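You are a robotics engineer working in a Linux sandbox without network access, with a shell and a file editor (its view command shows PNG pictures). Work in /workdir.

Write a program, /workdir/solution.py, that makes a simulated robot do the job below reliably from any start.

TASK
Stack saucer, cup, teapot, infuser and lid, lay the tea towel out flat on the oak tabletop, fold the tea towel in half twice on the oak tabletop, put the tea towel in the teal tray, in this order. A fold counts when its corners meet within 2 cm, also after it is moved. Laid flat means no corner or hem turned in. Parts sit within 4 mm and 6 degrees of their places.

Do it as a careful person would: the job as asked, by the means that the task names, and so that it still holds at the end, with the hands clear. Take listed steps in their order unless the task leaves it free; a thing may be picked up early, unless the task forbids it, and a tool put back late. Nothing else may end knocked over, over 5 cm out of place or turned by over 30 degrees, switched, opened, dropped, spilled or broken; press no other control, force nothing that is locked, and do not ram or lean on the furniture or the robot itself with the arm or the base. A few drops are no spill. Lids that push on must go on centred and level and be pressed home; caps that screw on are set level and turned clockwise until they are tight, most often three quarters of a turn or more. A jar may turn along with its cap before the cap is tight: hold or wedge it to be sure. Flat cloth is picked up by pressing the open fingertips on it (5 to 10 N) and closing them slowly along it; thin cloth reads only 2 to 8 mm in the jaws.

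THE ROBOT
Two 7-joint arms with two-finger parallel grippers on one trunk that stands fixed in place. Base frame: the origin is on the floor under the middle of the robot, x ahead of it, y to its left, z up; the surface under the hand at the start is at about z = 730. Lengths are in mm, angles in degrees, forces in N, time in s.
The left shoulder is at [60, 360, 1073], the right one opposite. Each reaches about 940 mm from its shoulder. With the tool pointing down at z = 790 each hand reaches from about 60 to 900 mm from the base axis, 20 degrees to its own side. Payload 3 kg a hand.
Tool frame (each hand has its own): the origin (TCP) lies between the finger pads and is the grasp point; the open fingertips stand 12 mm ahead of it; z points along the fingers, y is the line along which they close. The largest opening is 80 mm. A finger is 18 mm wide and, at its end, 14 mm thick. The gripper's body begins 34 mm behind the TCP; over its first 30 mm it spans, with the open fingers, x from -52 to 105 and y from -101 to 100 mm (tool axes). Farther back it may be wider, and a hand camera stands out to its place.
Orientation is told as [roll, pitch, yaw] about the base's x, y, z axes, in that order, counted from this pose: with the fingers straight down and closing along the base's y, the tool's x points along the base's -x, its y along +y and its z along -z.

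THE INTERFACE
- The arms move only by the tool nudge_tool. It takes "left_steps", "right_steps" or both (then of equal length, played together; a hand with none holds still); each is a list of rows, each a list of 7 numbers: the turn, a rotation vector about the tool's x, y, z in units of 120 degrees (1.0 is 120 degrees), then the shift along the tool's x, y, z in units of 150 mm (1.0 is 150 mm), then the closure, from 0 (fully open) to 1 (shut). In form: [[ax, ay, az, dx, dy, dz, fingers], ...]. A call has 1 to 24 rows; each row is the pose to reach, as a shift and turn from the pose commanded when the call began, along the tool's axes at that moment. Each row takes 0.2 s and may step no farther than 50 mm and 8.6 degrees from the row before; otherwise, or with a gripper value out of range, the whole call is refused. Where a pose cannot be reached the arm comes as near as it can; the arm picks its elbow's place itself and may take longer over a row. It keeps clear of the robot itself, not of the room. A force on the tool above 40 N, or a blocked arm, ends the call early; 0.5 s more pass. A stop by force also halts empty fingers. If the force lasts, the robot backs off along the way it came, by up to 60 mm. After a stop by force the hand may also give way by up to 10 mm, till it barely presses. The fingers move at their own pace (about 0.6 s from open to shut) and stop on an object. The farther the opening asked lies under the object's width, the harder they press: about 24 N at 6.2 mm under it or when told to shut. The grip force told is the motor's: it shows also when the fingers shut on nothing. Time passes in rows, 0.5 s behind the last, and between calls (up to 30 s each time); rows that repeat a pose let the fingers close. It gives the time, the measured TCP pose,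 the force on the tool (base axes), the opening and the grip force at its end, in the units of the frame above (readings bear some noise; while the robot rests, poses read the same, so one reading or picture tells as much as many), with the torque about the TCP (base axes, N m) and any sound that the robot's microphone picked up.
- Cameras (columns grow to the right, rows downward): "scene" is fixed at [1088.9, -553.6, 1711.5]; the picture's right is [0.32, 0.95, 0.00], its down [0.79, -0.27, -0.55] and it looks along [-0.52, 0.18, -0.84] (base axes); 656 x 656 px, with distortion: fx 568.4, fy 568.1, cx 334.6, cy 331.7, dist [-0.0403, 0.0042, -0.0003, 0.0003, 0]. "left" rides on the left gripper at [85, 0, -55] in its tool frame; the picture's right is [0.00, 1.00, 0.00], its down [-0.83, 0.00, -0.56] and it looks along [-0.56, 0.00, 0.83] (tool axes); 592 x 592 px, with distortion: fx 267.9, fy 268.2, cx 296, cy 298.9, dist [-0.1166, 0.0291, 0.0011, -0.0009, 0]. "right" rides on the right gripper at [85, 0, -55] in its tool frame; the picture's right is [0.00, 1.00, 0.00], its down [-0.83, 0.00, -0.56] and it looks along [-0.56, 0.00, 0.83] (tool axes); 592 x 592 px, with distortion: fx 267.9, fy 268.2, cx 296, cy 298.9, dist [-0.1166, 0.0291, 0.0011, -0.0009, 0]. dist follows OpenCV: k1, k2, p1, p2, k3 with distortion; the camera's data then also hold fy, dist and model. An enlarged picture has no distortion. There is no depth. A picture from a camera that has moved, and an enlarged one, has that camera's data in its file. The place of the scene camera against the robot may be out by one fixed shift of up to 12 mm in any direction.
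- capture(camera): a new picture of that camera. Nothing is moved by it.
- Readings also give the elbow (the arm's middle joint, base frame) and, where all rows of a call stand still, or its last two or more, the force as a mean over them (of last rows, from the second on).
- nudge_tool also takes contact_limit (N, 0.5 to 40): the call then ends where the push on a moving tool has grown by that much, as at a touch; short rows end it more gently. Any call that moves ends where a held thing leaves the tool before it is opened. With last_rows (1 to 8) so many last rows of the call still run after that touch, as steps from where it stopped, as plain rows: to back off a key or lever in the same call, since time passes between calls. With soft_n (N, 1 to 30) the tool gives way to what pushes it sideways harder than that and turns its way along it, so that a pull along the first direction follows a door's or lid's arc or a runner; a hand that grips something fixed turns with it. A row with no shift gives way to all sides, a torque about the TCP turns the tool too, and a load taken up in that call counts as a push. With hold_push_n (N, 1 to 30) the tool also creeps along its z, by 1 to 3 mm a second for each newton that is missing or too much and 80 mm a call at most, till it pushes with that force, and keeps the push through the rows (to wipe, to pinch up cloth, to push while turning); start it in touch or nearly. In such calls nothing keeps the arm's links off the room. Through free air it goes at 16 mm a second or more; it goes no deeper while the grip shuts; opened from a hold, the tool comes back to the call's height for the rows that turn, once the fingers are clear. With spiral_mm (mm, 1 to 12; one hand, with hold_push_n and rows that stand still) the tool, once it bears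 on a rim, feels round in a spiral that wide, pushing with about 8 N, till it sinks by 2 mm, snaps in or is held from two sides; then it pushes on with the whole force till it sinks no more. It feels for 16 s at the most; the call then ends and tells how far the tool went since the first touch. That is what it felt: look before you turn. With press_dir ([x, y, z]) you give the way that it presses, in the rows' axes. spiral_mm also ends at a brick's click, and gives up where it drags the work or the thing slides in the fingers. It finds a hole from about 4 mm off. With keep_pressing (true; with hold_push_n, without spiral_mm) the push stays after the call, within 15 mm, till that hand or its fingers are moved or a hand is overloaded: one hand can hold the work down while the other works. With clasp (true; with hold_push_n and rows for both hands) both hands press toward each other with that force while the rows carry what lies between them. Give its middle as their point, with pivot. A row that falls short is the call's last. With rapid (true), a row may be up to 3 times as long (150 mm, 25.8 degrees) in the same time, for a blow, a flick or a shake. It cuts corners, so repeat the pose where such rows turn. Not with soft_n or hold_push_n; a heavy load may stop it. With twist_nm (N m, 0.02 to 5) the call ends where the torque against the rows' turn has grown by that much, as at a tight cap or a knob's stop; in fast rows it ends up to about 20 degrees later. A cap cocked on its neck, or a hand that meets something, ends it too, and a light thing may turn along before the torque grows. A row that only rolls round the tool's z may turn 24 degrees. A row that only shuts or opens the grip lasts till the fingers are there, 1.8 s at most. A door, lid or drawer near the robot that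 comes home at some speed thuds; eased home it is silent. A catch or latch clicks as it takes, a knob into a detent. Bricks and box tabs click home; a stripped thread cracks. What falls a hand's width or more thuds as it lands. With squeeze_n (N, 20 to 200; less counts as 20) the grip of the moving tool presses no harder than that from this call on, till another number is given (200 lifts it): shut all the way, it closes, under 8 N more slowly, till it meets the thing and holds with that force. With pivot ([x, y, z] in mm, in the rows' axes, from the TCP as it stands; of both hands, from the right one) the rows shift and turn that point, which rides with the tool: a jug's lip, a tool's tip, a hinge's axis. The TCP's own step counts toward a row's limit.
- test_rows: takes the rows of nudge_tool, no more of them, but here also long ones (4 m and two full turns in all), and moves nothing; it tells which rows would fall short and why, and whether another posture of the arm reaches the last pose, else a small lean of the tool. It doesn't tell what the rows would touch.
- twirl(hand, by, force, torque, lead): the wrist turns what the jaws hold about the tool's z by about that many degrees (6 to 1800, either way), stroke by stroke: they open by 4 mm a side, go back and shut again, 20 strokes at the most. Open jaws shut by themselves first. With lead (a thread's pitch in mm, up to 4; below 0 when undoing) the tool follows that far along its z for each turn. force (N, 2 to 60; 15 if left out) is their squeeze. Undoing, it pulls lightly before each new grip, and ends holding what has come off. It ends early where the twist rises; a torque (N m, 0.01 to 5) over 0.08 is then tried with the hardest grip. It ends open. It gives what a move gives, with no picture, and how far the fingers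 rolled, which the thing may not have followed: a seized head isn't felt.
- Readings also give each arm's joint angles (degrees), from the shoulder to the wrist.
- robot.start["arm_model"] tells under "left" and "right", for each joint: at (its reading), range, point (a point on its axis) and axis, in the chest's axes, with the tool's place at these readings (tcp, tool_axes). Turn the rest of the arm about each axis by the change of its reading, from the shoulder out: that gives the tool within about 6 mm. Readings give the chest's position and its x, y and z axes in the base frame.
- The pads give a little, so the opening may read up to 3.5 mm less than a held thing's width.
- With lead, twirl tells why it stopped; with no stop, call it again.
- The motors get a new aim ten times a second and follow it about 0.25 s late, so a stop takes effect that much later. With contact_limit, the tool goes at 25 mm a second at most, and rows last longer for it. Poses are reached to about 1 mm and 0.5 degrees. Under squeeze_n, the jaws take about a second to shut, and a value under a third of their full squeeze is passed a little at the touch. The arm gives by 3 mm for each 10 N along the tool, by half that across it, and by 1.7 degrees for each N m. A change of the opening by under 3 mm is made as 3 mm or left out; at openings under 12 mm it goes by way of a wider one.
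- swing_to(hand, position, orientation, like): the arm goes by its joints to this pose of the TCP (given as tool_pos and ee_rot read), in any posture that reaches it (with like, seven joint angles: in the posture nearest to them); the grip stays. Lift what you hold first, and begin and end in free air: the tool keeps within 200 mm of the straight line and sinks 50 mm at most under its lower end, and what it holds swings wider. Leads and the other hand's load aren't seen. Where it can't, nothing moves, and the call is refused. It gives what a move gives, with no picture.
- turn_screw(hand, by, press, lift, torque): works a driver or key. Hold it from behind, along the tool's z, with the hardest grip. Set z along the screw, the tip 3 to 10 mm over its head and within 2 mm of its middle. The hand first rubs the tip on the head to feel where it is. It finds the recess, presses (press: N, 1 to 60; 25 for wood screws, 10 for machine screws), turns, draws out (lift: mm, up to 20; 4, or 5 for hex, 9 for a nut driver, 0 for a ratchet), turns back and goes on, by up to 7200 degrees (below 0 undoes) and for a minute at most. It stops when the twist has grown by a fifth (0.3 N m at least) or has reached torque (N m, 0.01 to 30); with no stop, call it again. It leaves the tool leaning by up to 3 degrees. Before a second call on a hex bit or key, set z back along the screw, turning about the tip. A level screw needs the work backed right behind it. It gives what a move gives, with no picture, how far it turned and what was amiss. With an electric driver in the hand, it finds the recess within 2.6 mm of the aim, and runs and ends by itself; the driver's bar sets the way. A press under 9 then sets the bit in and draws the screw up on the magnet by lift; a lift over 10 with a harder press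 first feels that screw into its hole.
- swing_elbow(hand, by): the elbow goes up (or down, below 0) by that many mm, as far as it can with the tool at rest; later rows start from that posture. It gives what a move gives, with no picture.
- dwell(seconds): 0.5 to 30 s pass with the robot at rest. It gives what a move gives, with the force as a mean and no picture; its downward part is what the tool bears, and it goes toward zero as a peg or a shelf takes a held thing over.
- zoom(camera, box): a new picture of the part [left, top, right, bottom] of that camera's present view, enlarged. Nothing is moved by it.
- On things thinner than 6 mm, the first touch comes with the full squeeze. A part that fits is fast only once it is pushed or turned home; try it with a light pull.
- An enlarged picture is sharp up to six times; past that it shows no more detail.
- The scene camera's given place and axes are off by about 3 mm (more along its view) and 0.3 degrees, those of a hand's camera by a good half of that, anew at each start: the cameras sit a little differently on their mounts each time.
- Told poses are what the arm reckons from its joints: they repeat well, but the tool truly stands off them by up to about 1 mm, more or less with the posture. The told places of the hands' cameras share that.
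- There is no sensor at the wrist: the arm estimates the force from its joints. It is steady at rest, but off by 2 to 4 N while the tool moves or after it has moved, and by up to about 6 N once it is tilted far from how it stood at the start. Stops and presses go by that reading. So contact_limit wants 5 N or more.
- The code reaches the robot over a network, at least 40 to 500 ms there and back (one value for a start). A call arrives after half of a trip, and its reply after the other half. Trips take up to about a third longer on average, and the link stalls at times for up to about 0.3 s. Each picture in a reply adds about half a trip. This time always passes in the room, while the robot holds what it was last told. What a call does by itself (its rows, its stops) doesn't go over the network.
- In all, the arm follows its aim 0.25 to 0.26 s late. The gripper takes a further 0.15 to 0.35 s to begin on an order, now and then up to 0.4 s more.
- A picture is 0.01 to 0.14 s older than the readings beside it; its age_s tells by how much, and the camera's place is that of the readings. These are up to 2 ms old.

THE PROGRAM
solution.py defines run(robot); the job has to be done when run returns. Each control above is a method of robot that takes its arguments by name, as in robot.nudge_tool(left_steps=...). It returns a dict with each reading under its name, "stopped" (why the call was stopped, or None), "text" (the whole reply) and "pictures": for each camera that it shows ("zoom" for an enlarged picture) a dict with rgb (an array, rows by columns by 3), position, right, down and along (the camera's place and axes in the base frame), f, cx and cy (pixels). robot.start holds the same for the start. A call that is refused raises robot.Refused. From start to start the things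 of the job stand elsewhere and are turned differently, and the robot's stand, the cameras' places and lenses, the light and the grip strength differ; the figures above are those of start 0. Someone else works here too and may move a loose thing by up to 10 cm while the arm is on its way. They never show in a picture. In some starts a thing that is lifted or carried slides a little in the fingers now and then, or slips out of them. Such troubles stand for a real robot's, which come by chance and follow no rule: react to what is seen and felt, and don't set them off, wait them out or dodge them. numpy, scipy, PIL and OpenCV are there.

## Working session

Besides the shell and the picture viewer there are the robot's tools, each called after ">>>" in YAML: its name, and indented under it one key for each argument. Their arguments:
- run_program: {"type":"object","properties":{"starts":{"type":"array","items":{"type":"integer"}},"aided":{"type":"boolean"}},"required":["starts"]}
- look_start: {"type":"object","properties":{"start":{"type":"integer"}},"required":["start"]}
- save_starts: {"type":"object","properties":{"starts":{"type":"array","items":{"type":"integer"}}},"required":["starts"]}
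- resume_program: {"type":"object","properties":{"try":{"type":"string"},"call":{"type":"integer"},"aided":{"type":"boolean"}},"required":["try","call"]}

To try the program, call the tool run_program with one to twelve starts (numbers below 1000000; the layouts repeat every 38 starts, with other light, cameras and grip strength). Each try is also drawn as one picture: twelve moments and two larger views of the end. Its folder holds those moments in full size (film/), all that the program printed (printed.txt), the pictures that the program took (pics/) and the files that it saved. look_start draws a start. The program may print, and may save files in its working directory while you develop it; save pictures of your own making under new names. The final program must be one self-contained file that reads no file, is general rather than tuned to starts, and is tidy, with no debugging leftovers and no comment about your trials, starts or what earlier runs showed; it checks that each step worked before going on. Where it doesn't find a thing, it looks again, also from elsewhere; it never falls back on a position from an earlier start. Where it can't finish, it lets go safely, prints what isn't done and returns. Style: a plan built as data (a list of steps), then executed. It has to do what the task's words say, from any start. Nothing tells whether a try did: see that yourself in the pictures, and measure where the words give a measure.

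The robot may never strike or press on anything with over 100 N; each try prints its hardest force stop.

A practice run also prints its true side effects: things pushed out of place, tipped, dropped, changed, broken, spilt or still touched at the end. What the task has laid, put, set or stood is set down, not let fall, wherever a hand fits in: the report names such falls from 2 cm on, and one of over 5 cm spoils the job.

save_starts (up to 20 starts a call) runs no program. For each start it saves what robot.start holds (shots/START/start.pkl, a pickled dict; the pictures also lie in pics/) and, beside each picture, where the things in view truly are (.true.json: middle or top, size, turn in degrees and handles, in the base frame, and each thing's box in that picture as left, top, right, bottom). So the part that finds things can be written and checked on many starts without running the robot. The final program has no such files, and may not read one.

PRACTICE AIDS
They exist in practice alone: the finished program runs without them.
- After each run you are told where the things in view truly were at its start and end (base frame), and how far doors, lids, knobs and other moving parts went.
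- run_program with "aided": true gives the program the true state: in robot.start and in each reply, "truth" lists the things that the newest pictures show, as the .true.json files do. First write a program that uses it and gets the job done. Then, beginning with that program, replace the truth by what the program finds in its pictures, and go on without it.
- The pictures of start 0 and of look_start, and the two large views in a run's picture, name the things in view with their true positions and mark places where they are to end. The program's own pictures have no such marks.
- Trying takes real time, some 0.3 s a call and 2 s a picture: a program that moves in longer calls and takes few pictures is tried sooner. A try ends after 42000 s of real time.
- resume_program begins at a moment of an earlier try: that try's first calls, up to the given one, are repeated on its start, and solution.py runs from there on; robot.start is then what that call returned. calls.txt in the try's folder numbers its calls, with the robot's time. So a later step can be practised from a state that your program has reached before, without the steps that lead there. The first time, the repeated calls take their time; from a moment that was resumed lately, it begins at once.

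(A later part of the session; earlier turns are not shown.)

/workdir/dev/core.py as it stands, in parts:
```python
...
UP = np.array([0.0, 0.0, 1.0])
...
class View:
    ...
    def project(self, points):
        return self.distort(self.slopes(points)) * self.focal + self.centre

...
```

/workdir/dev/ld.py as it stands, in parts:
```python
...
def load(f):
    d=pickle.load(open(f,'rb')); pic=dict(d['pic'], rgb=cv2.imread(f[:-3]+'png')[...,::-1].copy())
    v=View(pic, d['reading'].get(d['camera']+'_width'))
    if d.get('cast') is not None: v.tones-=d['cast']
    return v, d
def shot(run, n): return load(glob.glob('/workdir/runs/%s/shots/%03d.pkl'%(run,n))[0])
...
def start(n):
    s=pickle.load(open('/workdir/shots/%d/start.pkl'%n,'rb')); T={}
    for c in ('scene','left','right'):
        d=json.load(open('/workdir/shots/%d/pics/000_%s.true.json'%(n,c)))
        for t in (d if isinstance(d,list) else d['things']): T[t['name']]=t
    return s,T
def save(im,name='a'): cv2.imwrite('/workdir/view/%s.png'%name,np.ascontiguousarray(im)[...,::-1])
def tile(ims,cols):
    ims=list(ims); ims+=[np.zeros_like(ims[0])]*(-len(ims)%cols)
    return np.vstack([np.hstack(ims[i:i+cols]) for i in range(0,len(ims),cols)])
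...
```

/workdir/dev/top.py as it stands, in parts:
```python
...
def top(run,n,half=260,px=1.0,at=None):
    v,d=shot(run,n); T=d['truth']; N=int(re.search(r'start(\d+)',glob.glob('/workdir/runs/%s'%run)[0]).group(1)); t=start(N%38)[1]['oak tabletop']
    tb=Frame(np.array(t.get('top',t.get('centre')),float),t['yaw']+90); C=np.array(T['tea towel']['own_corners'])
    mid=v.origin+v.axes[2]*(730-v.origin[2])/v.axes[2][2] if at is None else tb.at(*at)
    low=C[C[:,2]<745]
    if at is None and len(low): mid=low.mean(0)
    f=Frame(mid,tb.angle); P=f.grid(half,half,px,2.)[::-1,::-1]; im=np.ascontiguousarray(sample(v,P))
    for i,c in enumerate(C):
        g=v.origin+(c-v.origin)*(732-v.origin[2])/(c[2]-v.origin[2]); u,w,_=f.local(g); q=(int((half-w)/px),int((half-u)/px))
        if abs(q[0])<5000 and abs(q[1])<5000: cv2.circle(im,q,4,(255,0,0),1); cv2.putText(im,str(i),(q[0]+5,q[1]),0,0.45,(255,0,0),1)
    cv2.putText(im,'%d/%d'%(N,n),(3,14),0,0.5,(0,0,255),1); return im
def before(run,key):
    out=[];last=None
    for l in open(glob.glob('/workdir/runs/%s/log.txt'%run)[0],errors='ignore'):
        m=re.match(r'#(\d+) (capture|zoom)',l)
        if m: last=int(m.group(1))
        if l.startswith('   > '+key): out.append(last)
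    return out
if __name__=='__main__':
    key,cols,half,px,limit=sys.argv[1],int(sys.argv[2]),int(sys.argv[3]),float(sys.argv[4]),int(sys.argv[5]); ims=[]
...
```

View /workdir/view/a.png

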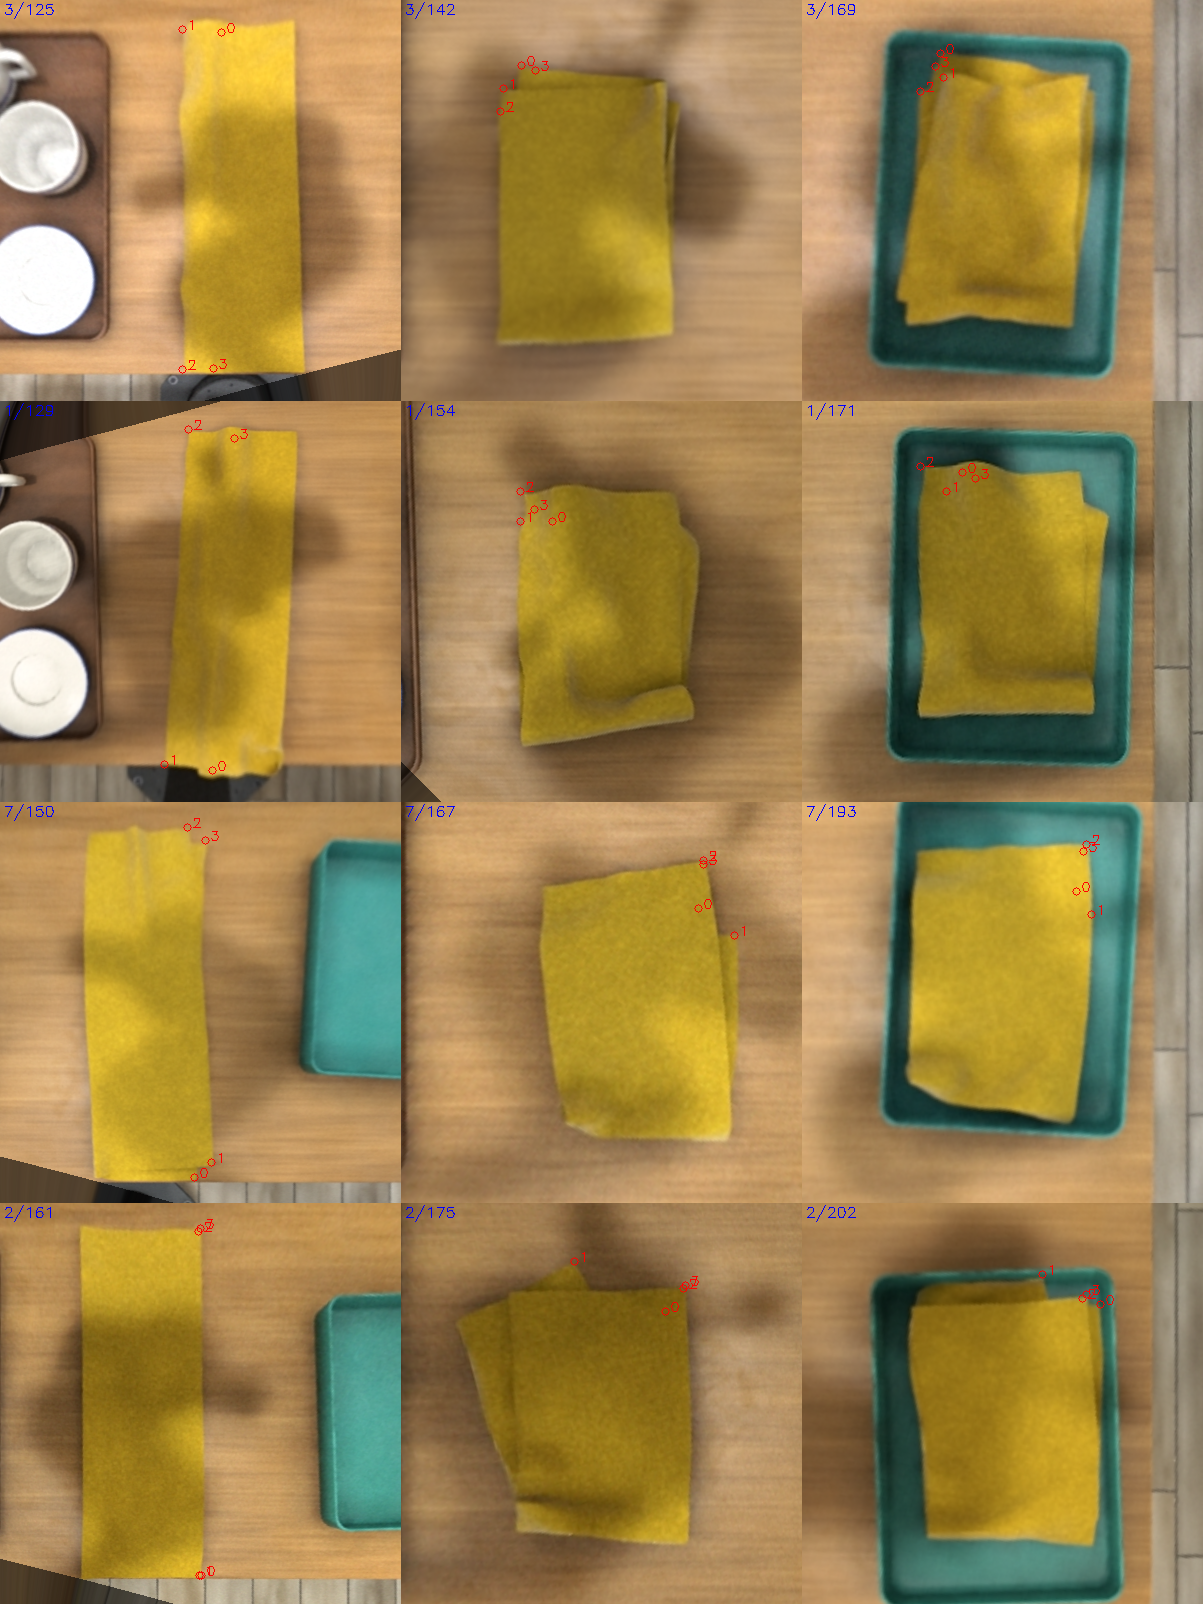

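```bash
cd /workdir; python - <<'EOF'
import sys; sys.argv=['x']
src=open('/workdir/dev/top.py').read().split("if __name__")[0]; exec(src)
ims=[]
for run in ('045_start3','046_start7','047_start3','048_start7'):
    n=before(run,'MISS hang2')[0]; v,d=shot(run,n); C=np.array(d['truth']['tea towel']['own_corners']); c=v.project(C.mean(0)+UP*90); k=3.0
    im=cv2.warpAffine(v.rgb,np.array([[k,0,150-k*c[0]],[0,k,150-k*c[1]]]),(301,301),flags=cv2.INTER_CUBIC)
    for i,p in enumerate((v.project(C)-c)*k+150): cv2.circle(im,(int(p[0]),int(p[1])),3,(255,0,0),1); cv2.putText(im,str(i),(int(p[0])+4,int(p[1])),0,0.4,(255,0,0),1)
    ims.append(im)
for run in ('045_start3','046_start7','047_start3','048_start7'):
    ims.append(top(run,before(run,'fold2')[0],150,1.0,at=(-110,-20)))
save(tile(ims,4))
EOF
```

```text
(no output)
```

View /workdir/view/a.png

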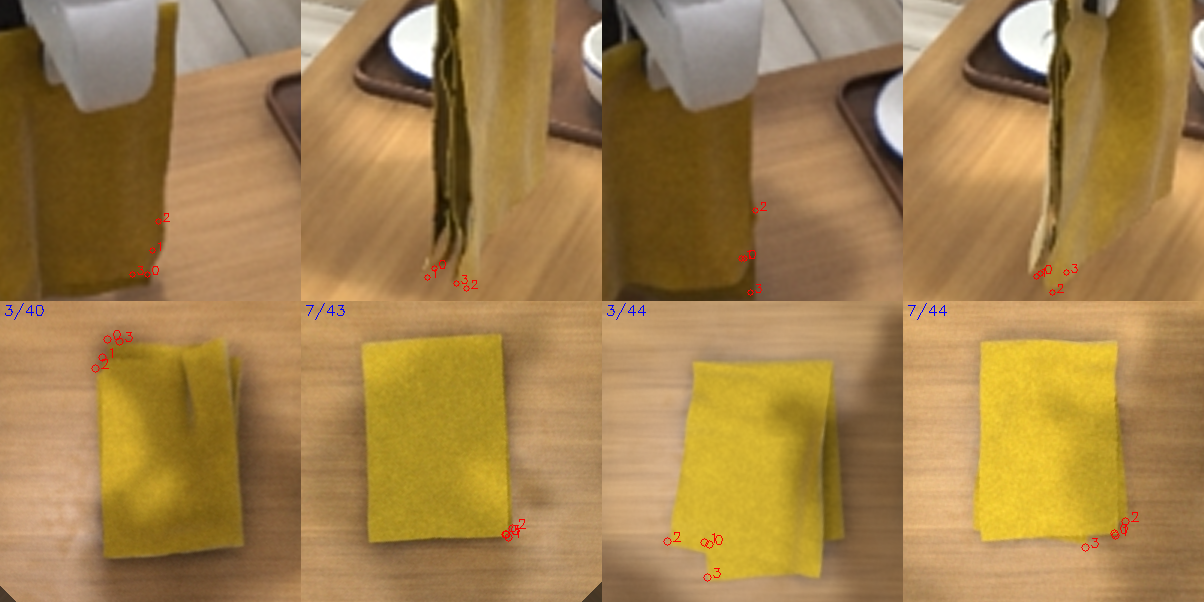

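```bash
cd /workdir; python - <<'EOF'
import sys; sys.argv=['x']
src=open('/workdir/dev/top.py').read().split("if __name__")[0]; exec(src)
for run in ('045_start3','046_start7','047_start3','048_start7','042_start2','042_start12'):
    o=[]
    for k in ('fold1','fold2'):
        v,d=shot(run,before(run,k)[0]); t=d['truth']['tea towel']; o.append(t['top_z'])
    print(run,o)
print({k:v for k,v in t.items() if k not in('box',)})
EOF
cat dev/ik.py; cat dev/e11.py | head -30; python - <<'EOF'
import pickle
s=pickle.load(open('/workdir/shots/0/start.pkl','rb')); m=s['arm_model']['right']
for j in (m['joints'] if 'joints' in m else m): print(j)
EOF
```

```text
045_start3 [742.0, 765.0]
046_start7 [744.0, 746.0]
047_start3 [742.0, 753.0]
048_start7 [744.0, 752.0]
042_start2 [743.0, 762.0]
042_start12 [745.0, 761.0]
{'name': 'tea towel', 'centre': [660.0, 8.0, 741.0], 'corners': [[551.0, -14.0, 749.0], [640.0, -105.0, 745.0], [766.0, 36.0, 734.0], [669.0, 119.0, 742.0]], 'top_z': 761.0, 'own_corners': [[766.0, 36.0, 734.0], [754.0, 51.0, 737.0], [755.0, 78.0, 731.0], [740.0, 30.0, 731.0]], 'lies_open': 0.24}
exec(open('/workdir/dev/ld.py').read())
S0=pickle.load(open('/workdir/shots/3/start.pkl','rb')); M=S0['arm_model']; CH=np.array([0,0,1073.])
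def fk(h,q):
    m=M[h]; R=np.eye(3); t=np.zeros(3); P=[];A=[]
    for a,p,d in zip(np.array(m['axis']),np.array(m['point']),np.array(q)-m['at']):
        P.append(R@p+t+CH); A.append(R@a); r=turn(a,d); t=t+R@(p-r@p); R=R@r
    return R@m['tcp']+t+CH, R@np.array(m['tool_axes']).T, np.array(P), np.array(A)
def ik(h,q,p,axes,n=30):
    q=np.array(q,float); lo,hi=np.array(M[h]['range']).T
    for _ in range(n):
        c,R,P,A=fk(h,q); e=np.r_[(p-c)/300,Rotation.from_matrix(axes@R.T).as_rotvec()]
        J=np.vstack([np.cross(A,c-P).T/300,A.T]); Ji=J.T@np.linalg.inv(J@J.T+1e-3*np.eye(6))
        x=(q-(lo+hi)/2)/((hi-lo)/2); g=-0.05*x**5; g[2]-=0.003*x[2]
        q=np.clip(q+np.degrees(np.clip(Ji@e+(np.eye(7)-Ji@J)@g,-.2,.2)),lo,hi)
    c,R,P,A=fk(h,q); return q,norm(c-p),angle_between(R,axes),P
def follow(h,poses,q=None):
    q=M[h]['at'] if q is None else q; p0,a0=fk(h,q)[:2]; worst=0
    for p,a in poses:
        w=Rotation.from_matrix(a0.T@a).as_rotvec(); n=int(max(norm(p-p0)/60,norm(w)/0.2))+1
        for s in np.arange(1,n+1)/n:
            q,e,r,P=ik(h,q,p0+(p-p0)*s,a0@Rotation.from_rotvec(w*s).as_matrix(),5)
        q,e,r,P=ik(h,q,p,a,10); worst=max(worst,e); p0,a0=p,a
    return q,worst,P
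def variant():
    k = int(open('/workdir/dev/k.txt').read()); open('/workdir/dev/k.txt', 'w').write(str(k+1)); return k
def run(robot):
    rig = Rig(robot); T = Table(np.array([611., -50, 730]), 0.0); k = variant()
    rig.capture('scene'); C = tc(rig, T)
    far, near = (C[0]+C[1])/2, (C[2]+C[3])/2
    e1 = unit(at_height(far-near, 0)); e2 = np.cross(UP, e1)
    side = (67, 55)[k]
    g = (far+near)/2-e2*side
    yaw = heading(e1)+90; R = tool_axes(yaw); o = 80
    rig.move('right', *rig.route('right', at_height(g, 820), R, gap=o), (at_height(g, 751), R), step=40)
    rig.play([dict(right=(), rows=5)], hold_push_n=8)
    rig.play([{'right': (None, None, 0), 'rows': 6}, {'right': (), 'rows': 2}], hold_push_n=8)
    scene_zoom(rig, g+UP*20, 60); tc(rig, T, 'pinched')
    rig.move('right', (at_height(g, 850), R), (at_height(g, 965), R), step=30)
    scene_zoom(rig, g+UP*130, 80); tc(rig, T, 'hang')
    rig.move('right', *[(at_height(g+e1*a, 730+h), R) for a, h in [(110, 225), (100, 185), (-10, 100), (-75, 50), (-95, 24)]], step=25)
    rig.play([{'right': (None, None, 50)}, {'right': ()}, {'right': (rig.aim['right'][0]+UP*100,)}])
    C = top(rig, T, 'right', -80, -50, 300, 'top')
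at
range
point
axis
slides
tcp
tool_axes
```

```bash
cd /workdir; ls; ls dev; wc -l dev/*.py; cat dev/b.sh
```

```text
dev
old
pics
runs
shots
solution.py
start0
view
air.py
b.sh
cloth.py
core.py
dbg.py
e1.py
e10.py
e11.py
e12.py
e13.py
e14.py
e2.py
e20.py
e21.py
e22.py
e23.py
e24.py
e25.py
e26.py
e3.py
e4.py
e5.py
e6.py
e7.py
e8.py
e9.py
ex.py
fake.py
ik.py
job.py
k.txt
ld.py
lib0.py
m1.py
m2.py
mock.py
mont.py
p1.py
p10.py
p11.py
p12.py
p13.py
p14.py
p15.py
p2.py
p3.py
p4.py
p5.py
p6.py
p7.py
p8.py
p9.py
poses.py
s.sh
show.py
sight.py
stack.py
summ.py
summ2.py
tea.py
top.py
towel.py
tv.py
x.sh
    26 dev/air.py
   345 dev/cloth.py
   344 dev/core.py
    71 dev/dbg.py
    12 dev/e1.py
    22 dev/e10.py
    19 dev/e11.py
    18 dev/e12.py
    11 dev/e13.py
    34 dev/e14.py
    48 dev/e2.py
    45 dev/e20.py
    15 dev/e21.py
    22 dev/e22.py
    19 dev/e23.py
    25 dev/e24.py
    57 dev/e25.py
    83 dev/e26.py
    42 dev/e3.py
    20 dev/e4.py
    10 dev/e5.py
    13 dev/e6.py
    16 dev/e7.py
    19 dev/e8.py
    26 dev/e9.py
    53 dev/ex.py
    34 dev/fake.py
    23 dev/ik.py
   188 dev/job.py
    36 dev/ld.py
    60 dev/lib0.py
    11 dev/m1.py
    21 dev/m2.py
    84 dev/mock.py
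    10 dev/mont.py
    30 dev/p1.py
     9 dev/p10.py
    10 dev/p11.py
    14 dev/p12.py
    16 dev/p13.py
     8 dev/p14.py
     9 dev/p15.py
    23 dev/p2.py
    25 dev/p3.py
    10 dev/p4.py
     9 dev/p5.py
    18 dev/p6.py
    18 dev/p7.py
     9 dev/p8.py
    16 dev/p9.py
    18 dev/poses.py
    11 dev/show.py
   128 dev/sight.py
   228 dev/stack.py
    22 dev/summ.py
    17 dev/summ2.py
   192 dev/tea.py
    25 dev/top.py
   486 dev/towel.py
    18 dev/tv.py
  3251 total
#!/bin/bash
cd /workdir/dev; cat core.py sight.py tea.py job.py stack.py $(ls cloth.py towel.py fold.py 2>/dev/null) dbg.py poses.py $1.py > ../solution.py; python -c "import ast;ast.parse(open('../solution.py').read())"
```

```bash
cd /workdir; cat dev/core.py dev/job.py
```

```text
import time
from dataclasses import dataclass
from itertools import combinations, product

import cv2
import numpy as np
from scipy import ndimage, optimize
from scipy.spatial.transform import Rotation

HANDS = ("left", "right")
TABLE_Z = 730.0
UP = np.array([0.0, 0.0, 1.0])
TOOL_DOWN = np.diag([-1.0, 1.0, -1.0])
SHOULDER = {"left": np.array([60.0, 360.0, 1073.0]), "right": np.array([60.0, -360.0, 1073.0])}
CAMERA_AT = np.array([85.0, 0.0, -55.0])
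CAMERA_AXES = np.array([[0.0, 1.0, 0.0], [-0.8281, 0.0, -0.5606], [-0.5606, 0.0, 0.8281]])
TIP = 12.0
OPEN = 80.0
HAND_BODY = np.array([(x, y, z) for x in (-35, 35) for y in (-101, -50, 0, 50, 101) for z in (-34, -100)]
                     + [(x, y, z) for x in (-52, 70, 105) for y in (-22, 22) for z in (-34, -85)]
                     + [(55 * np.cos(a), 55 * np.sin(a), z) for a in np.arange(8) * np.pi / 4 for z in (-140, -210)])
BALLS = np.array([50.0, 50.0, 42.0, 55.0, 62.0, 65.0, 60.0, 60.0, 65.0, 70.0, 85.0])
LEANS = np.array(sorted(np.arange(-36.0, 66.0, 4.0), key=abs))
IMPOSSIBLE = 1e4


# ---------------------------------------------------------------- geometry

def norm(v):
    return np.linalg.norm(v, axis=-1)


def unit(v):
    v = np.asarray(v, float)
    return v / np.maximum(norm(v), 1e-9)[..., None]


def wrap(angle, period=360.0):
    return (angle + period / 2) % period - period / 2


def heading(v):
    return np.degrees(np.arctan2(v[..., 1], v[..., 0]))


def bearing(angle):
    angle = np.radians(angle)
    return np.stack([np.cos(angle), np.sin(angle), 0.0 * angle], -1)


def lacking(value, wanted, scale=10.0):
    """A cost that grows as a value falls short of what is wanted."""
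    return (np.maximum(wanted - value, 0.0) / scale) ** 2


def ramp(x, low, high):
    return np.clip((x - low) / (high - low), 0.0, 1.0)


def at_height(p, z):
    return np.asarray(p, float) * [1.0, 1.0, 0.0] + UP * z


def turn(axis, angle):
    x, y, z = unit(axis)
    cross = np.array([[0.0, -z, y], [z, 0.0, -x], [-y, x, 0.0]])
    return np.eye(3) + np.sin(np.radians(angle)) * cross + (1 - np.cos(np.radians(angle))) * cross @ cross


def tipped(axis):
    """The shortest turn that takes the vertical to this axis."""
    return turn((-axis[1], axis[0], 0.0), np.degrees(np.arccos(np.clip(axis[2], -1, 1))))


def angle_between(a, b):
    return float(np.degrees(Rotation.from_matrix(a.T @ b).magnitude()))


def tool_axes(yaw, lean=0.0, toward=None):
    """Fingers down at this yaw, then leant so that they point toward the given heading."""
    toward = yaw if toward is None else toward
    return turn(bearing(toward - 90), lean) @ turn(UP, yaw) @ TOOL_DOWN


def yaw_of(axes):
    """The yaw that tool_axes was given for these axes."""
    return heading(tipped(-axes[:, 2]).T @ axes[:, 1]) - 90.0


def other(hand):
    return "left" if hand == "right" else "right"


def azimuth(hand, p):
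    return heading(p - SHOULDER[hand])


def wrist_roll(hand, p, yaw):
    """How far the last joint stands from the middle of its range at this yaw (it ends at 164)."""
    return wrap(yaw - azimuth(hand, p) - (45.0 if hand == "right" else -45.0))


def wrist_centre(hand, p, pointing):
    """Where the arm's wrist is when the fingers point this way at p."""
    forearm = unit(bearing(azimuth(hand, p - 207.0 * pointing)) - 0.3 * UP)
    return p - 207.0 * pointing - 88.0 * unit(forearm - pointing * np.sum(forearm * pointing, -1, keepdims=True))


def spare_reach(hand, p, pointing=-UP):
    """How far the arm is from being fully stretched or fully bent."""
    distance = norm(wrist_centre(hand, p, pointing) - SHOULDER[hand])
    return np.minimum(distance - 228.0, 712.0 - distance)


def strain(hand, p, axes):
    """A cost that grows as a pose nears the limits of the arm and is huge beyond them."""
    spare = (spare_reach(hand, p, axes[:, 2]) / 40.0, (160.0 - abs(wrist_roll(hand, p, yaw_of(axes)))) / 30.0)
    return sum(30.0 * lacking(x, 1.0, 1.0) + (x < 0) * IMPOSSIBLE for x in spare)


def pointing_for_reach(hand, p, aside=0.0):
    """The way the tool points at p with the least lean along the arm, and whether it reaches at all."""
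    p, leans = p[..., None, :], np.radians(LEANS)[:, None]
    pointings = unit(bearing(azimuth(hand, p)) * np.sin(leans) - UP * np.cos(leans) + (aside * np.ones(3))[..., None, :])
    spare = np.minimum(spare_reach(hand, p, pointings), 10.0)
    return np.take_along_axis(pointings, np.argmax(spare, -1)[..., None, None], -2)[..., 0, :], spare.max(-1) > 5.0


def leant_for_reach(hand, p, yaw, aside=0.0):
    return tipped(-pointing_for_reach(hand, p, aside)[0]) @ tool_axes(yaw)


def arm_balls(hand, p, pointing, yaw):
    """The middles of balls, with the radii BALLS, that cover the arm from the gripper to the shoulder."""
    shoulder, wrist = SHOULDER[hand], wrist_centre(hand, p, pointing)
    outward, distance = unit(wrist - shoulder), np.clip(norm(wrist - shoulder), 100.0, 718.0)[..., None]
    along = (326.0 ** 2 - 393.0 ** 2 + distance ** 2) / (2 * distance)
    elbow = shoulder + outward * along + unit(UP - outward * outward[..., 2:]) * np.sqrt(326.0 ** 2 - along ** 2)
    across = unit(np.cross(bearing(yaw), pointing))
    body, camera = p - 66.0 * pointing, np.cross(across, pointing)
    return np.stack(np.broadcast_arrays(body - 62.0 * across, body + 62.0 * across, body + 70.0 * camera,
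                                        p - 130.0 * pointing, p - 207.0 * pointing, *np.linspace(wrist, elbow, 4),
                                        (elbow + shoulder) / 2, shoulder), -2)


def posed_balls(hand, p, axes):
    return arm_balls(hand, p, axes[:, 2], yaw_of(axes))


def arm_gap(first, second):
    """How far the balls of two arms stay apart; a single point stands for a shoulder."""
    radii = BALLS[:, None] + BALLS[-second.shape[-2]:]
    return (norm(first[..., :, None, :] - second[..., None, :, :]) - radii).min((-1, -2))


def crowding(first, second):
    """A cost that grows as the two arms near each other."""
    gap = arm_gap(first, second)
    return lacking(gap, 110.0, 12.0) + (gap < 12.0) * IMPOSSIBLE


def hand_points(p, axes, gap):
    """Points on the outside of the fingers, the gripper, its camera and the wrist."""
    fingers = [(x, side * (gap / 2 + y), z) for x in (-9, 9) for side in (-1, 1)
               for y, z in ((0, TIP), (14, TIP), (22, -15))]
    return p + np.vstack([fingers, HAND_BODY]) @ axes.T


# ---------------------------------------------------------------- cameras

class View:
    """A picture with its camera model. A hand's camera is given the opening of its fingers.

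    tones holds redness, yellowness and brightness, all logarithmic so that shade changes only the last.
    """

    def __init__(self, picture, gap=None):
        self.rgb = np.asarray(picture["rgb"])
        self.origin = np.asarray(picture["position"], float)
        self.axes = np.array([picture["right"], picture["down"], picture["along"]], float)
        self.focal = np.array([picture["f"], picture.get("fy") or picture["f"]], float)
        self.centre = np.array([picture["cx"], picture["cy"]], float)
        dist = picture.get("dist")
        self.dist = np.zeros(5) if dist is None else np.asarray(dist, float)
        self.gap = gap
        r, g, b = np.moveaxis(np.log(cv2.GaussianBlur(self.rgb.astype(np.float32), (0, 0), 0.7) + 4.0), -1, 0)
        self.tones = np.stack([r - g, g - b, (r + g + b) / 3], -1)

    def distort(self, xy):
        k1, k2, p1, p2, k3 = self.dist
        x, y = xy[..., 0], xy[..., 1]
        r2 = np.minimum(x * x + y * y, 6.0)
        k = 1 + r2 * (k1 + r2 * (k2 + r2 * k3))
        return np.stack([x * k + 2 * p1 * x * y + p2 * (r2 + 2 * x * x),
                         y * k + p1 * (r2 + 2 * y * y) + 2 * p2 * x * y], -1)

    def slopes(self, points):
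        local = (np.asarray(points, float) - self.origin) @ self.axes.T
        return local[..., :2] / np.maximum(local[..., 2:], 1e-3)

    def project(self, points):
        return self.distort(self.slopes(points)) * self.focal + self.centre

    def sample(self, image, points):
        """The image's values at these points, and which of them lie in the picture clear of the hand."""
        xy = self.slopes(points)
        pixels = self.distort(xy) * self.focal + self.centre
        seen = np.all((pixels >= 1) & (pixels <= np.array(self.rgb.shape[1::-1]) - 2), -1)
        if self.gap is not None:
            across, down = np.abs(xy[..., 0]), xy[..., 1]
            beside = across * (100.0 - 45.0 * np.clip(down - 0.3, 0, 1)) - self.gap / 2
            seen &= (down < 0.2) | ((down < 0.72) & ((beside < -3.0) | (beside > 22.0 + 45.0 * (down - 0.2))))
        flat = np.clip(pixels, -9, 9999).reshape(-1, 2).astype(np.float32)
        padded = np.resize(flat, (len(flat) // 1024 + 1, 1024, 2))
        values = cv2.remap(image, padded, None, cv2.INTER_LINEAR, borderMode=cv2.BORDER_REPLICATE)
        return values.reshape(-1, *image.shape[2:])[:len(flat)].reshape(seen.shape + image.shape[2:]), seen


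# ---------------------------------------------------------------- motion

class Rig:
    """The robot, driven by absolute poses in the base frame."""

    def __init__(self, robot):
        self.robot = robot
        self.reading = robot.start
        self.aim = {hand: self.pose(hand) for hand in HANDS}
        self.gap = {hand: self.width(hand) if self.width(hand) > 10 else 0.0 for hand in HANDS}
        self.cast = {}

    def call(self, control, **arguments):
        reply = getattr(self.robot, control)(**arguments)
        if "left_tool_pos" in reply:
            self.reading = reply
        return reply

    def pose(self, hand):
        rotation = Rotation.from_euler("xyz", self.reading[hand + "_ee_rot"], degrees=True)
        return np.array(self.reading[hand + "_tool_pos"], float), rotation.as_matrix() @ TOOL_DOWN

    def width(self, hand):
        return float(self.reading[hand + "_width"])

    def force(self, hand):
        return np.array(self.reading.get(hand + "_mean force", self.reading[hand + "_wrist_force"]), float)

    def view(self, camera, picture):
        view = View(picture, self.width(camera) if camera in HANDS else None)
        view.tones -= self.cast.get(camera, 0.0)
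        return view

    def capture(self, camera):
        return self.view(camera, self.call("capture", camera=camera)["pictures"][camera])

    def zoom(self, hand, point, radius):
        """An enlarged picture of the hand's camera that shows so many mm round a point."""
        p, axes = self.pose(hand)
        lens = View(self.robot.start["pictures"][hand])
        local = CAMERA_AXES @ (axes.T @ (point - p) - CAMERA_AT)
        half = float(np.clip(lens.focal[0] * radius * norm(local) / local[2] ** 2, 50, 290))
        middle = np.clip(lens.distort(local[:2] / local[2]) * lens.focal + lens.centre, half, lens.rgb.shape[0] - half)
        box = [int(x) for x in (*(middle - half), *(middle + half))]
        return self.view(hand, self.call("zoom", camera=hand, box=box)["pictures"]["zoom"])

    def samples(self, legs, step, swing):
        """Cuts legs ({hand: (position, axes, gap)}, None = as before) into rows that the arms may take."""
        hands = [hand for hand in HANDS if any(hand in leg for leg in legs)]
        now = {hand: (*self.aim[hand], self.gap[hand]) for hand in hands}
        rows = []
        for leg in legs:
            goal = {}
            for hand in hands:
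                wanted = tuple(leg.get(hand, ())) + (None,) * 3
                goal[hand] = tuple(old if new is None else new for old, new in zip(now[hand], wanted))
            count = leg.get("rows", 1)
            for hand in hands:
                count = max(count, norm(goal[hand][0] - now[hand][0]) / step,
                            angle_between(now[hand][1], goal[hand][1]) / swing)
            count = int(np.ceil(count - 0.01))
            for share in np.arange(1, count + 1) / max(count, 1):
                row = {}
                for hand in hands:
                    (p, axes, gap), (q, goal_axes, goal_gap) = now[hand], goal[hand]
                    spin = Rotation.from_matrix(axes.T @ goal_axes).as_rotvec()
                    row[hand] = (p + (q - p) * share, axes @ Rotation.from_rotvec(spin * share).as_matrix(),
                                 gap + (goal_gap - gap) * share)
                rows.append(row)
            now = goal
        return rows

    def steps(self, hand, rows):
        origin, base = self.aim[hand]
        return [[float(v) for v in (*np.degrees(Rotation.from_matrix(base.T @ axes).as_rotvec()) / 120.0,
                                    *base.T @ (p - origin) / 150.0, np.clip(round(1 - gap / OPEN, 6), 0, 1))]
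                for p, axes, gap in (row[hand] for row in rows)]

    def play(self, legs, step=48.0, swing=8.4, **options):
        """Runs the legs. Tells whether the hands got to their end."""
        rows = self.samples(legs, step, swing)
        while rows:
            part, rows = rows[:21], rows[21:]
            reply = self.call("nudge_tool", **{hand + "_steps": self.steps(hand, part) for hand in part[0]}, **options)
            arrived = not reply["stopped"]
            for hand, (p, axes, gap) in part[-1].items():
                true_p, true_axes = self.pose(hand)
                near = norm(true_p - p) < 15.0 and angle_between(true_axes, axes) < 4.0
                exact = near and not reply["stopped"] and "hold_push_n" not in options
                self.aim[hand] = (p, axes) if exact else (true_p, true_axes)
                self.gap[hand] = gap
                arrived = arrived and near
            if not arrived:
                return False
        return True

    def can(self, legs):
        """Whether the arms would get through these legs without coming near each other."""
        gaps = [arm_gap(*(posed_balls(hand, *row.get(hand, self.aim[hand])[:2]) for hand in HANDS))
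                for row in [{}] + self.samples(legs, 60.0, 30.0)]
        if min(gaps) < min(5.0, gaps[0] - 3.0):
            return False
        rows = self.samples(legs, np.inf, np.inf)[:24]
        reply = self.call("test_rows", **{hand + "_steps": self.steps(hand, rows) for hand in rows[0]})
        return not any("would fall short" in key for key in reply)

    def settle(self, *hands):
        """Lets the hands come to rest and counts further steps from where they truly are."""
        self.play([{hand: () for hand in hands}])
        for hand in hands:
            self.aim[hand] = self.pose(hand)

    def route(self, hand, start, goal, gap=None, parts=4):
        """Poses from start to goal that keep off the shoulder and turn the wrist the way its joint allows."""
        ends = [(norm(p[:2] - SHOULDER[hand][:2]), azimuth(hand, p), p[2], wrist_roll(hand, p, yaw_of(axes)),
                 *axes[:, 2]) for p, axes in (start, goal)]
        poses = []
        for radius, angle, z, roll, *pointing in np.linspace(*np.array(ends), parts + 1)[1:-1]:
            p = at_height(SHOULDER[hand] + bearing(angle) * radius, z)
            yaw = roll - wrist_roll(hand, p, 0.0)
            axes = tipped(-unit(pointing)) @ tool_axes(yaw)
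            poses.append((p, axes if spare_reach(hand, p, axes[:, 2]) > 4.0 else leant_for_reach(hand, p, yaw), gap))
        return poses + [(*goal, gap)]

    def move(self, hand, *poses, **options):
        return self.play([{hand: pose} for pose in poses], **options)


# ---------------------------------------------------------------- the workplace

RANKS = np.array([0, 1, 2, 3, 5, 7, 10, 15, 22, 32, 50, 80, 120, 200])


class Failed(Exception):
    """A step did not come out as it should."""


class Job:
    """The robot together with what it has found out about the table."""

    def __init__(self, robot):
        self.rig = Rig(robot)
        self.table = self.tray = self.tea_tray = self.towel = self.outline = None
        self.placings, self.homes, self.under, self.cornered = {}, {}, {}, set()

    def holds(self, hand):
        return self.rig.gap[hand] == 0.0 and self.rig.width(hand) > 0.6

    def free_hands(self):
        return [hand for hand in HANDS if not self.holds(hand)]

    def posts(self, skip=()):
        """What stands on the table, as upright cylinders: x, y, radius, top."""
        posts = [(0.0, 0.0, 0.0, 0.0)]
        for part, placing in self.placings.items():
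            if part not in skip:
                posts.append((*placing.foot[:2], part.radius, placing.foot[2] + part.height))
                posts += [(*(placing.foot + bearing(placing.handle) * r)[:2], 8.0, placing.foot[2] + h + 6.0)
                          for r, h in part.limbs]
        for frame, half, height in ((self.tray, TRAY_HALF, TRAY_RIM), (self.tea_tray, TEA_TRAY_HALF, TEA_TRAY_RIM)):
            if frame:
                rim = frame.grid(*half, half[0] / 8)
                posts += [(*p[:2], 6.0, TABLE_Z + height) for p in (*rim[0], *rim[-1], *rim[:, 0], *rim[:, -1])]
        return np.array(posts)

    def clearance(self, p, axes, gap, posts):
        """How far the hand stays from the posts, from the table and from whatever lies beyond its far edge."""
        points = hand_points(p, axes, gap)
        beside = norm(points[:, None, :2] - posts[:, :2]) - posts[:, 2]
        room = min(np.maximum(beside, points[:, None, 2] - posts[:, 3]).min(),
                   points[-len(HAND_BODY):, 2].min() - TABLE_Z)
        return min(room, TABLE_HALF[0] + 20.0 - self.table.local(points)[:, 0].max()) if self.table else room

    def pose_cost(self, hand, p, axes, gap, posts):
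        """The arm's strain in a pose plus a cost for coming near anything, the other arm included if it is busy."""
        cost = strain(hand, p, axes)
        if cost < IMPOSSIBLE:
            room = self.clearance(p, axes, gap, posts)
            cost += 10.0 * lacking(room, 25.0) + (room < 4.0) * IMPOSSIBLE
            arm = posed_balls(other(hand), *self.rig.aim[other(hand)])
            cost += crowding(posed_balls(hand, p, axes), arm if self.holds(other(hand)) else arm[-1:])
        return cost

    def turn_cost(self, hand, p, axes):
        """A small cost for the turn of the wrist that the way to a pose takes."""
        here, now = self.rig.aim[hand]
        return abs(wrist_roll(hand, p, yaw_of(axes)) - wrist_roll(hand, here, yaw_of(now))) / 30.0

    def way(self, hand, p, axes, gap):
        """The poses of the lowest way to a pose that passes over everything."""
        here, now = self.rig.aim[hand]
        posts = self.posts()
        for floor in np.arange(TABLE_Z + 60.0, TABLE_Z + 330.0, 40.0):
            start, goal = ((at_height(q, max(q[2], floor)), r) for q, r in ((here, now), (p, axes)))
            poses = self.rig.route(hand, start, goal, gap, 8)
            if all(self.clearance(q, r, OPEN, posts) > 25.0 for q, r, _ in poses):
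                break
        return [start, *self.rig.route(hand, start, goal, gap), (p, axes)]

    def legs_to(self, goals):
        """The legs that take empty hands to poses, given as {hand: (position, axes, gap)}."""
        ways = {hand: self.way(hand, *goal) for hand, goal in goals.items()}
        return [dict(zip(ways, poses), rows=0) for poses in zip(*ways.values())] + [{hand: () for hand in goals}]

    def go(self, goals):
        if not self.rig.play(self.legs_to(goals)):
            raise Failed("the way of the " + " and the ".join(goals) + " hand was barred")

    def go_to_best(self, options):
        """Takes a hand to the cheapest option (cost, hand, position, axes) that a dry run finds a way to."""
        options = sorted((option for option in options if option[0] < IMPOSSIBLE), key=lambda option: option[0])
        for rank in RANKS[RANKS < len(options)]:
            _, hand, p, axes = options[rank]
            self.park(other(hand))
            if self.rig.can(self.legs_to({hand: (p, axes, OPEN)})):
                self.go({hand: (p, axes, OPEN)})
                return hand
        raise Failed("no hand gets to where it could look from")

    def park(self, *hands):
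        """Takes those of these hands that are free out of the way."""
        goals = {}
        for hand in hands:
            angle = 50.0 if hand == "left" else -50.0
            p = at_height(SHOULDER[hand] + bearing(angle) * 350.0, 1090.0)
            if not self.holds(hand) and norm(self.rig.aim[hand][0] - p) > 20.0:
                goals[hand] = (p, tool_axes(angle), OPEN)
        for _ in range(3):
            if not goals or self.rig.can(self.legs_to(goals)):
                break
            for hand in goals:
                self.back_away(hand)
        if goals:
            self.go(goals)

    def back_away(self, hand):
        """Moves a hand a little, the way that takes its arm farthest from the other one."""
        rig, posts, options = self.rig, self.posts(), []
        (p, axes), arm = rig.aim[hand], posed_balls(other(hand), *self.rig.aim[other(hand)])
        room = min(self.clearance(p, axes, rig.gap[hand], posts) - 1.0, 20.0)
        for angle, up in product(np.arange(0.0, 360.0, 30.0), (0.0, 60.0, 140.0)):
            q = p + bearing(angle) * 130.0 + UP * up
            pose = (q, leant_for_reach(hand, q, yaw_of(axes)))
            if all(self.clearance(*row[hand], posts) > room for row in rig.samples([{hand: pose}], 30.0, 15.0)):
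                options.append((strain(hand, *pose) - arm_gap(posed_balls(hand, *pose), arm), pose))
        options.sort(key=lambda option: option[0])
        for rank in RANKS[RANKS < len(options)]:
            if rig.can([{hand: options[rank][1]}]):
                rig.move(hand, options[rank][1])
                return

    def look(self, target, distance):
        """A picture of a point from above, by the hand that gets there best."""
        posts, options = self.posts(), []
        for hand, yaw, lean in product(self.free_hands(), np.arange(0.0, 360.0, 20.0), (-17.0, -8.0, 0.0, 10.0, 20.0, 30.0)):
            axes = tool_axes(yaw, lean)
            p = target - axes @ (unit((-0.3, 0.0, 1.0)) * distance + CAMERA_AT)
            cost = self.pose_cost(hand, p, axes, OPEN, posts) + self.turn_cost(hand, p, axes) + (lean + 17.0) / 2
            options.append((cost + norm(p - self.rig.aim[hand][0]) / 60.0, hand, p, axes))
        return self.capture(self.go_to_best(options))

    def hover(self, target, distance, hands=HANDS, last=None):
        """Takes a hand over a point, so that its wrist can turn half round there, to about the yaw last."""
        posts, options = self.posts(), []
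        for hand, yaw, lean in product(hands, np.arange(0.0, 360.0, 15.0), (0.0, -12.0, 12.0, -24.0, 24.0)):
            pair = [tool_axes(yaw + half_turn, lean, azimuth(hand, target)) for half_turn in (180.0, 0.0)]
            p = target - pair[0][:, 2] * distance
            cost = sum(self.pose_cost(hand, p, axes, OPEN, posts) for axes in pair) + abs(lean)
            cost += self.turn_cost(hand, p, pair[0]) + (0.0 if last is None else abs(wrap(yaw - last)) / 10.0)
            options.append((cost + norm(p - self.rig.aim[hand][0]) / 60.0, hand, p, pair[0]))
        return self.go_to_best(options)

    def turn_half_round(self, hand):
        """Two looks half a turn apart cancel how the camera sits on its mount."""
        p, axes = self.rig.aim[hand]
        roll = np.copysign(90.0, wrist_roll(hand, p, yaw_of(axes)))
        self.rig.move(hand, (p, axes @ turn(UP, roll)), (p, axes @ turn(UP, 2 * roll)), (), swing=20.0)

    def capture(self, camera):
        """A picture in white light; a camera's first one of the tabletop tells its colour cast."""
        view = self.rig.capture(camera)
        if self.table and camera not in self.rig.cast:
            cast = colour_cast(view, self.table)
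            if cast is not None:
                self.rig.cast[camera] = cast
                view.tones -= cast
        return view


def survey(job):
    """Finds the table, the trays and the tea things."""
    rig = job.rig
    views = [rig.view(camera, picture) for camera, picture in rig.robot.start["pictures"].items()]
    job.table = job.table or find_table(views)
    if job.table is None:
        job.park(*HANDS)
        views += [rig.capture("scene")] + [job.look(np.array([520.0, y, TABLE_Z]), 420.0) for y in (-250.0, 250.0)]
        job.table = find_table(views)
    if job.table is None:
        raise Failed("the table was not found")
    views = [job.look(job.table.at(-60.0, v), 400.0) for v in (-220.0, 240.0)]
    job.table = find_table(views + [rig.view("scene", rig.robot.start["pictures"]["scene"])]) or job.table
    for u, v in ((40.0, 280.0), (-60.0, 0.0), (-150.0, 300.0), (60.0, -240.0)):
        views.append(job.look(job.table.at(u, v), 370.0))
        job.tray = find_tray(views, job.table, tealness, TRAY_HALF, TRAY_RIM)
        job.tea_tray = find_tray(views, job.table, brownness, TEA_TRAY_HALF, TEA_TRAY_RIM)
        job.placings = search_parts(views, PARTS, job.table)
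        if job.tray and job.tea_tray and len(job.placings) == len(PARTS):
            break
    else:
        raise Failed("a tray or one of the tea things was not found")
    for part in (CUP, TEAPOT):
        job.placings[part].handle = handle_heading(views, part, job.placings[part])
    job.towel = job.table.at(-60.0, 0.0)
```

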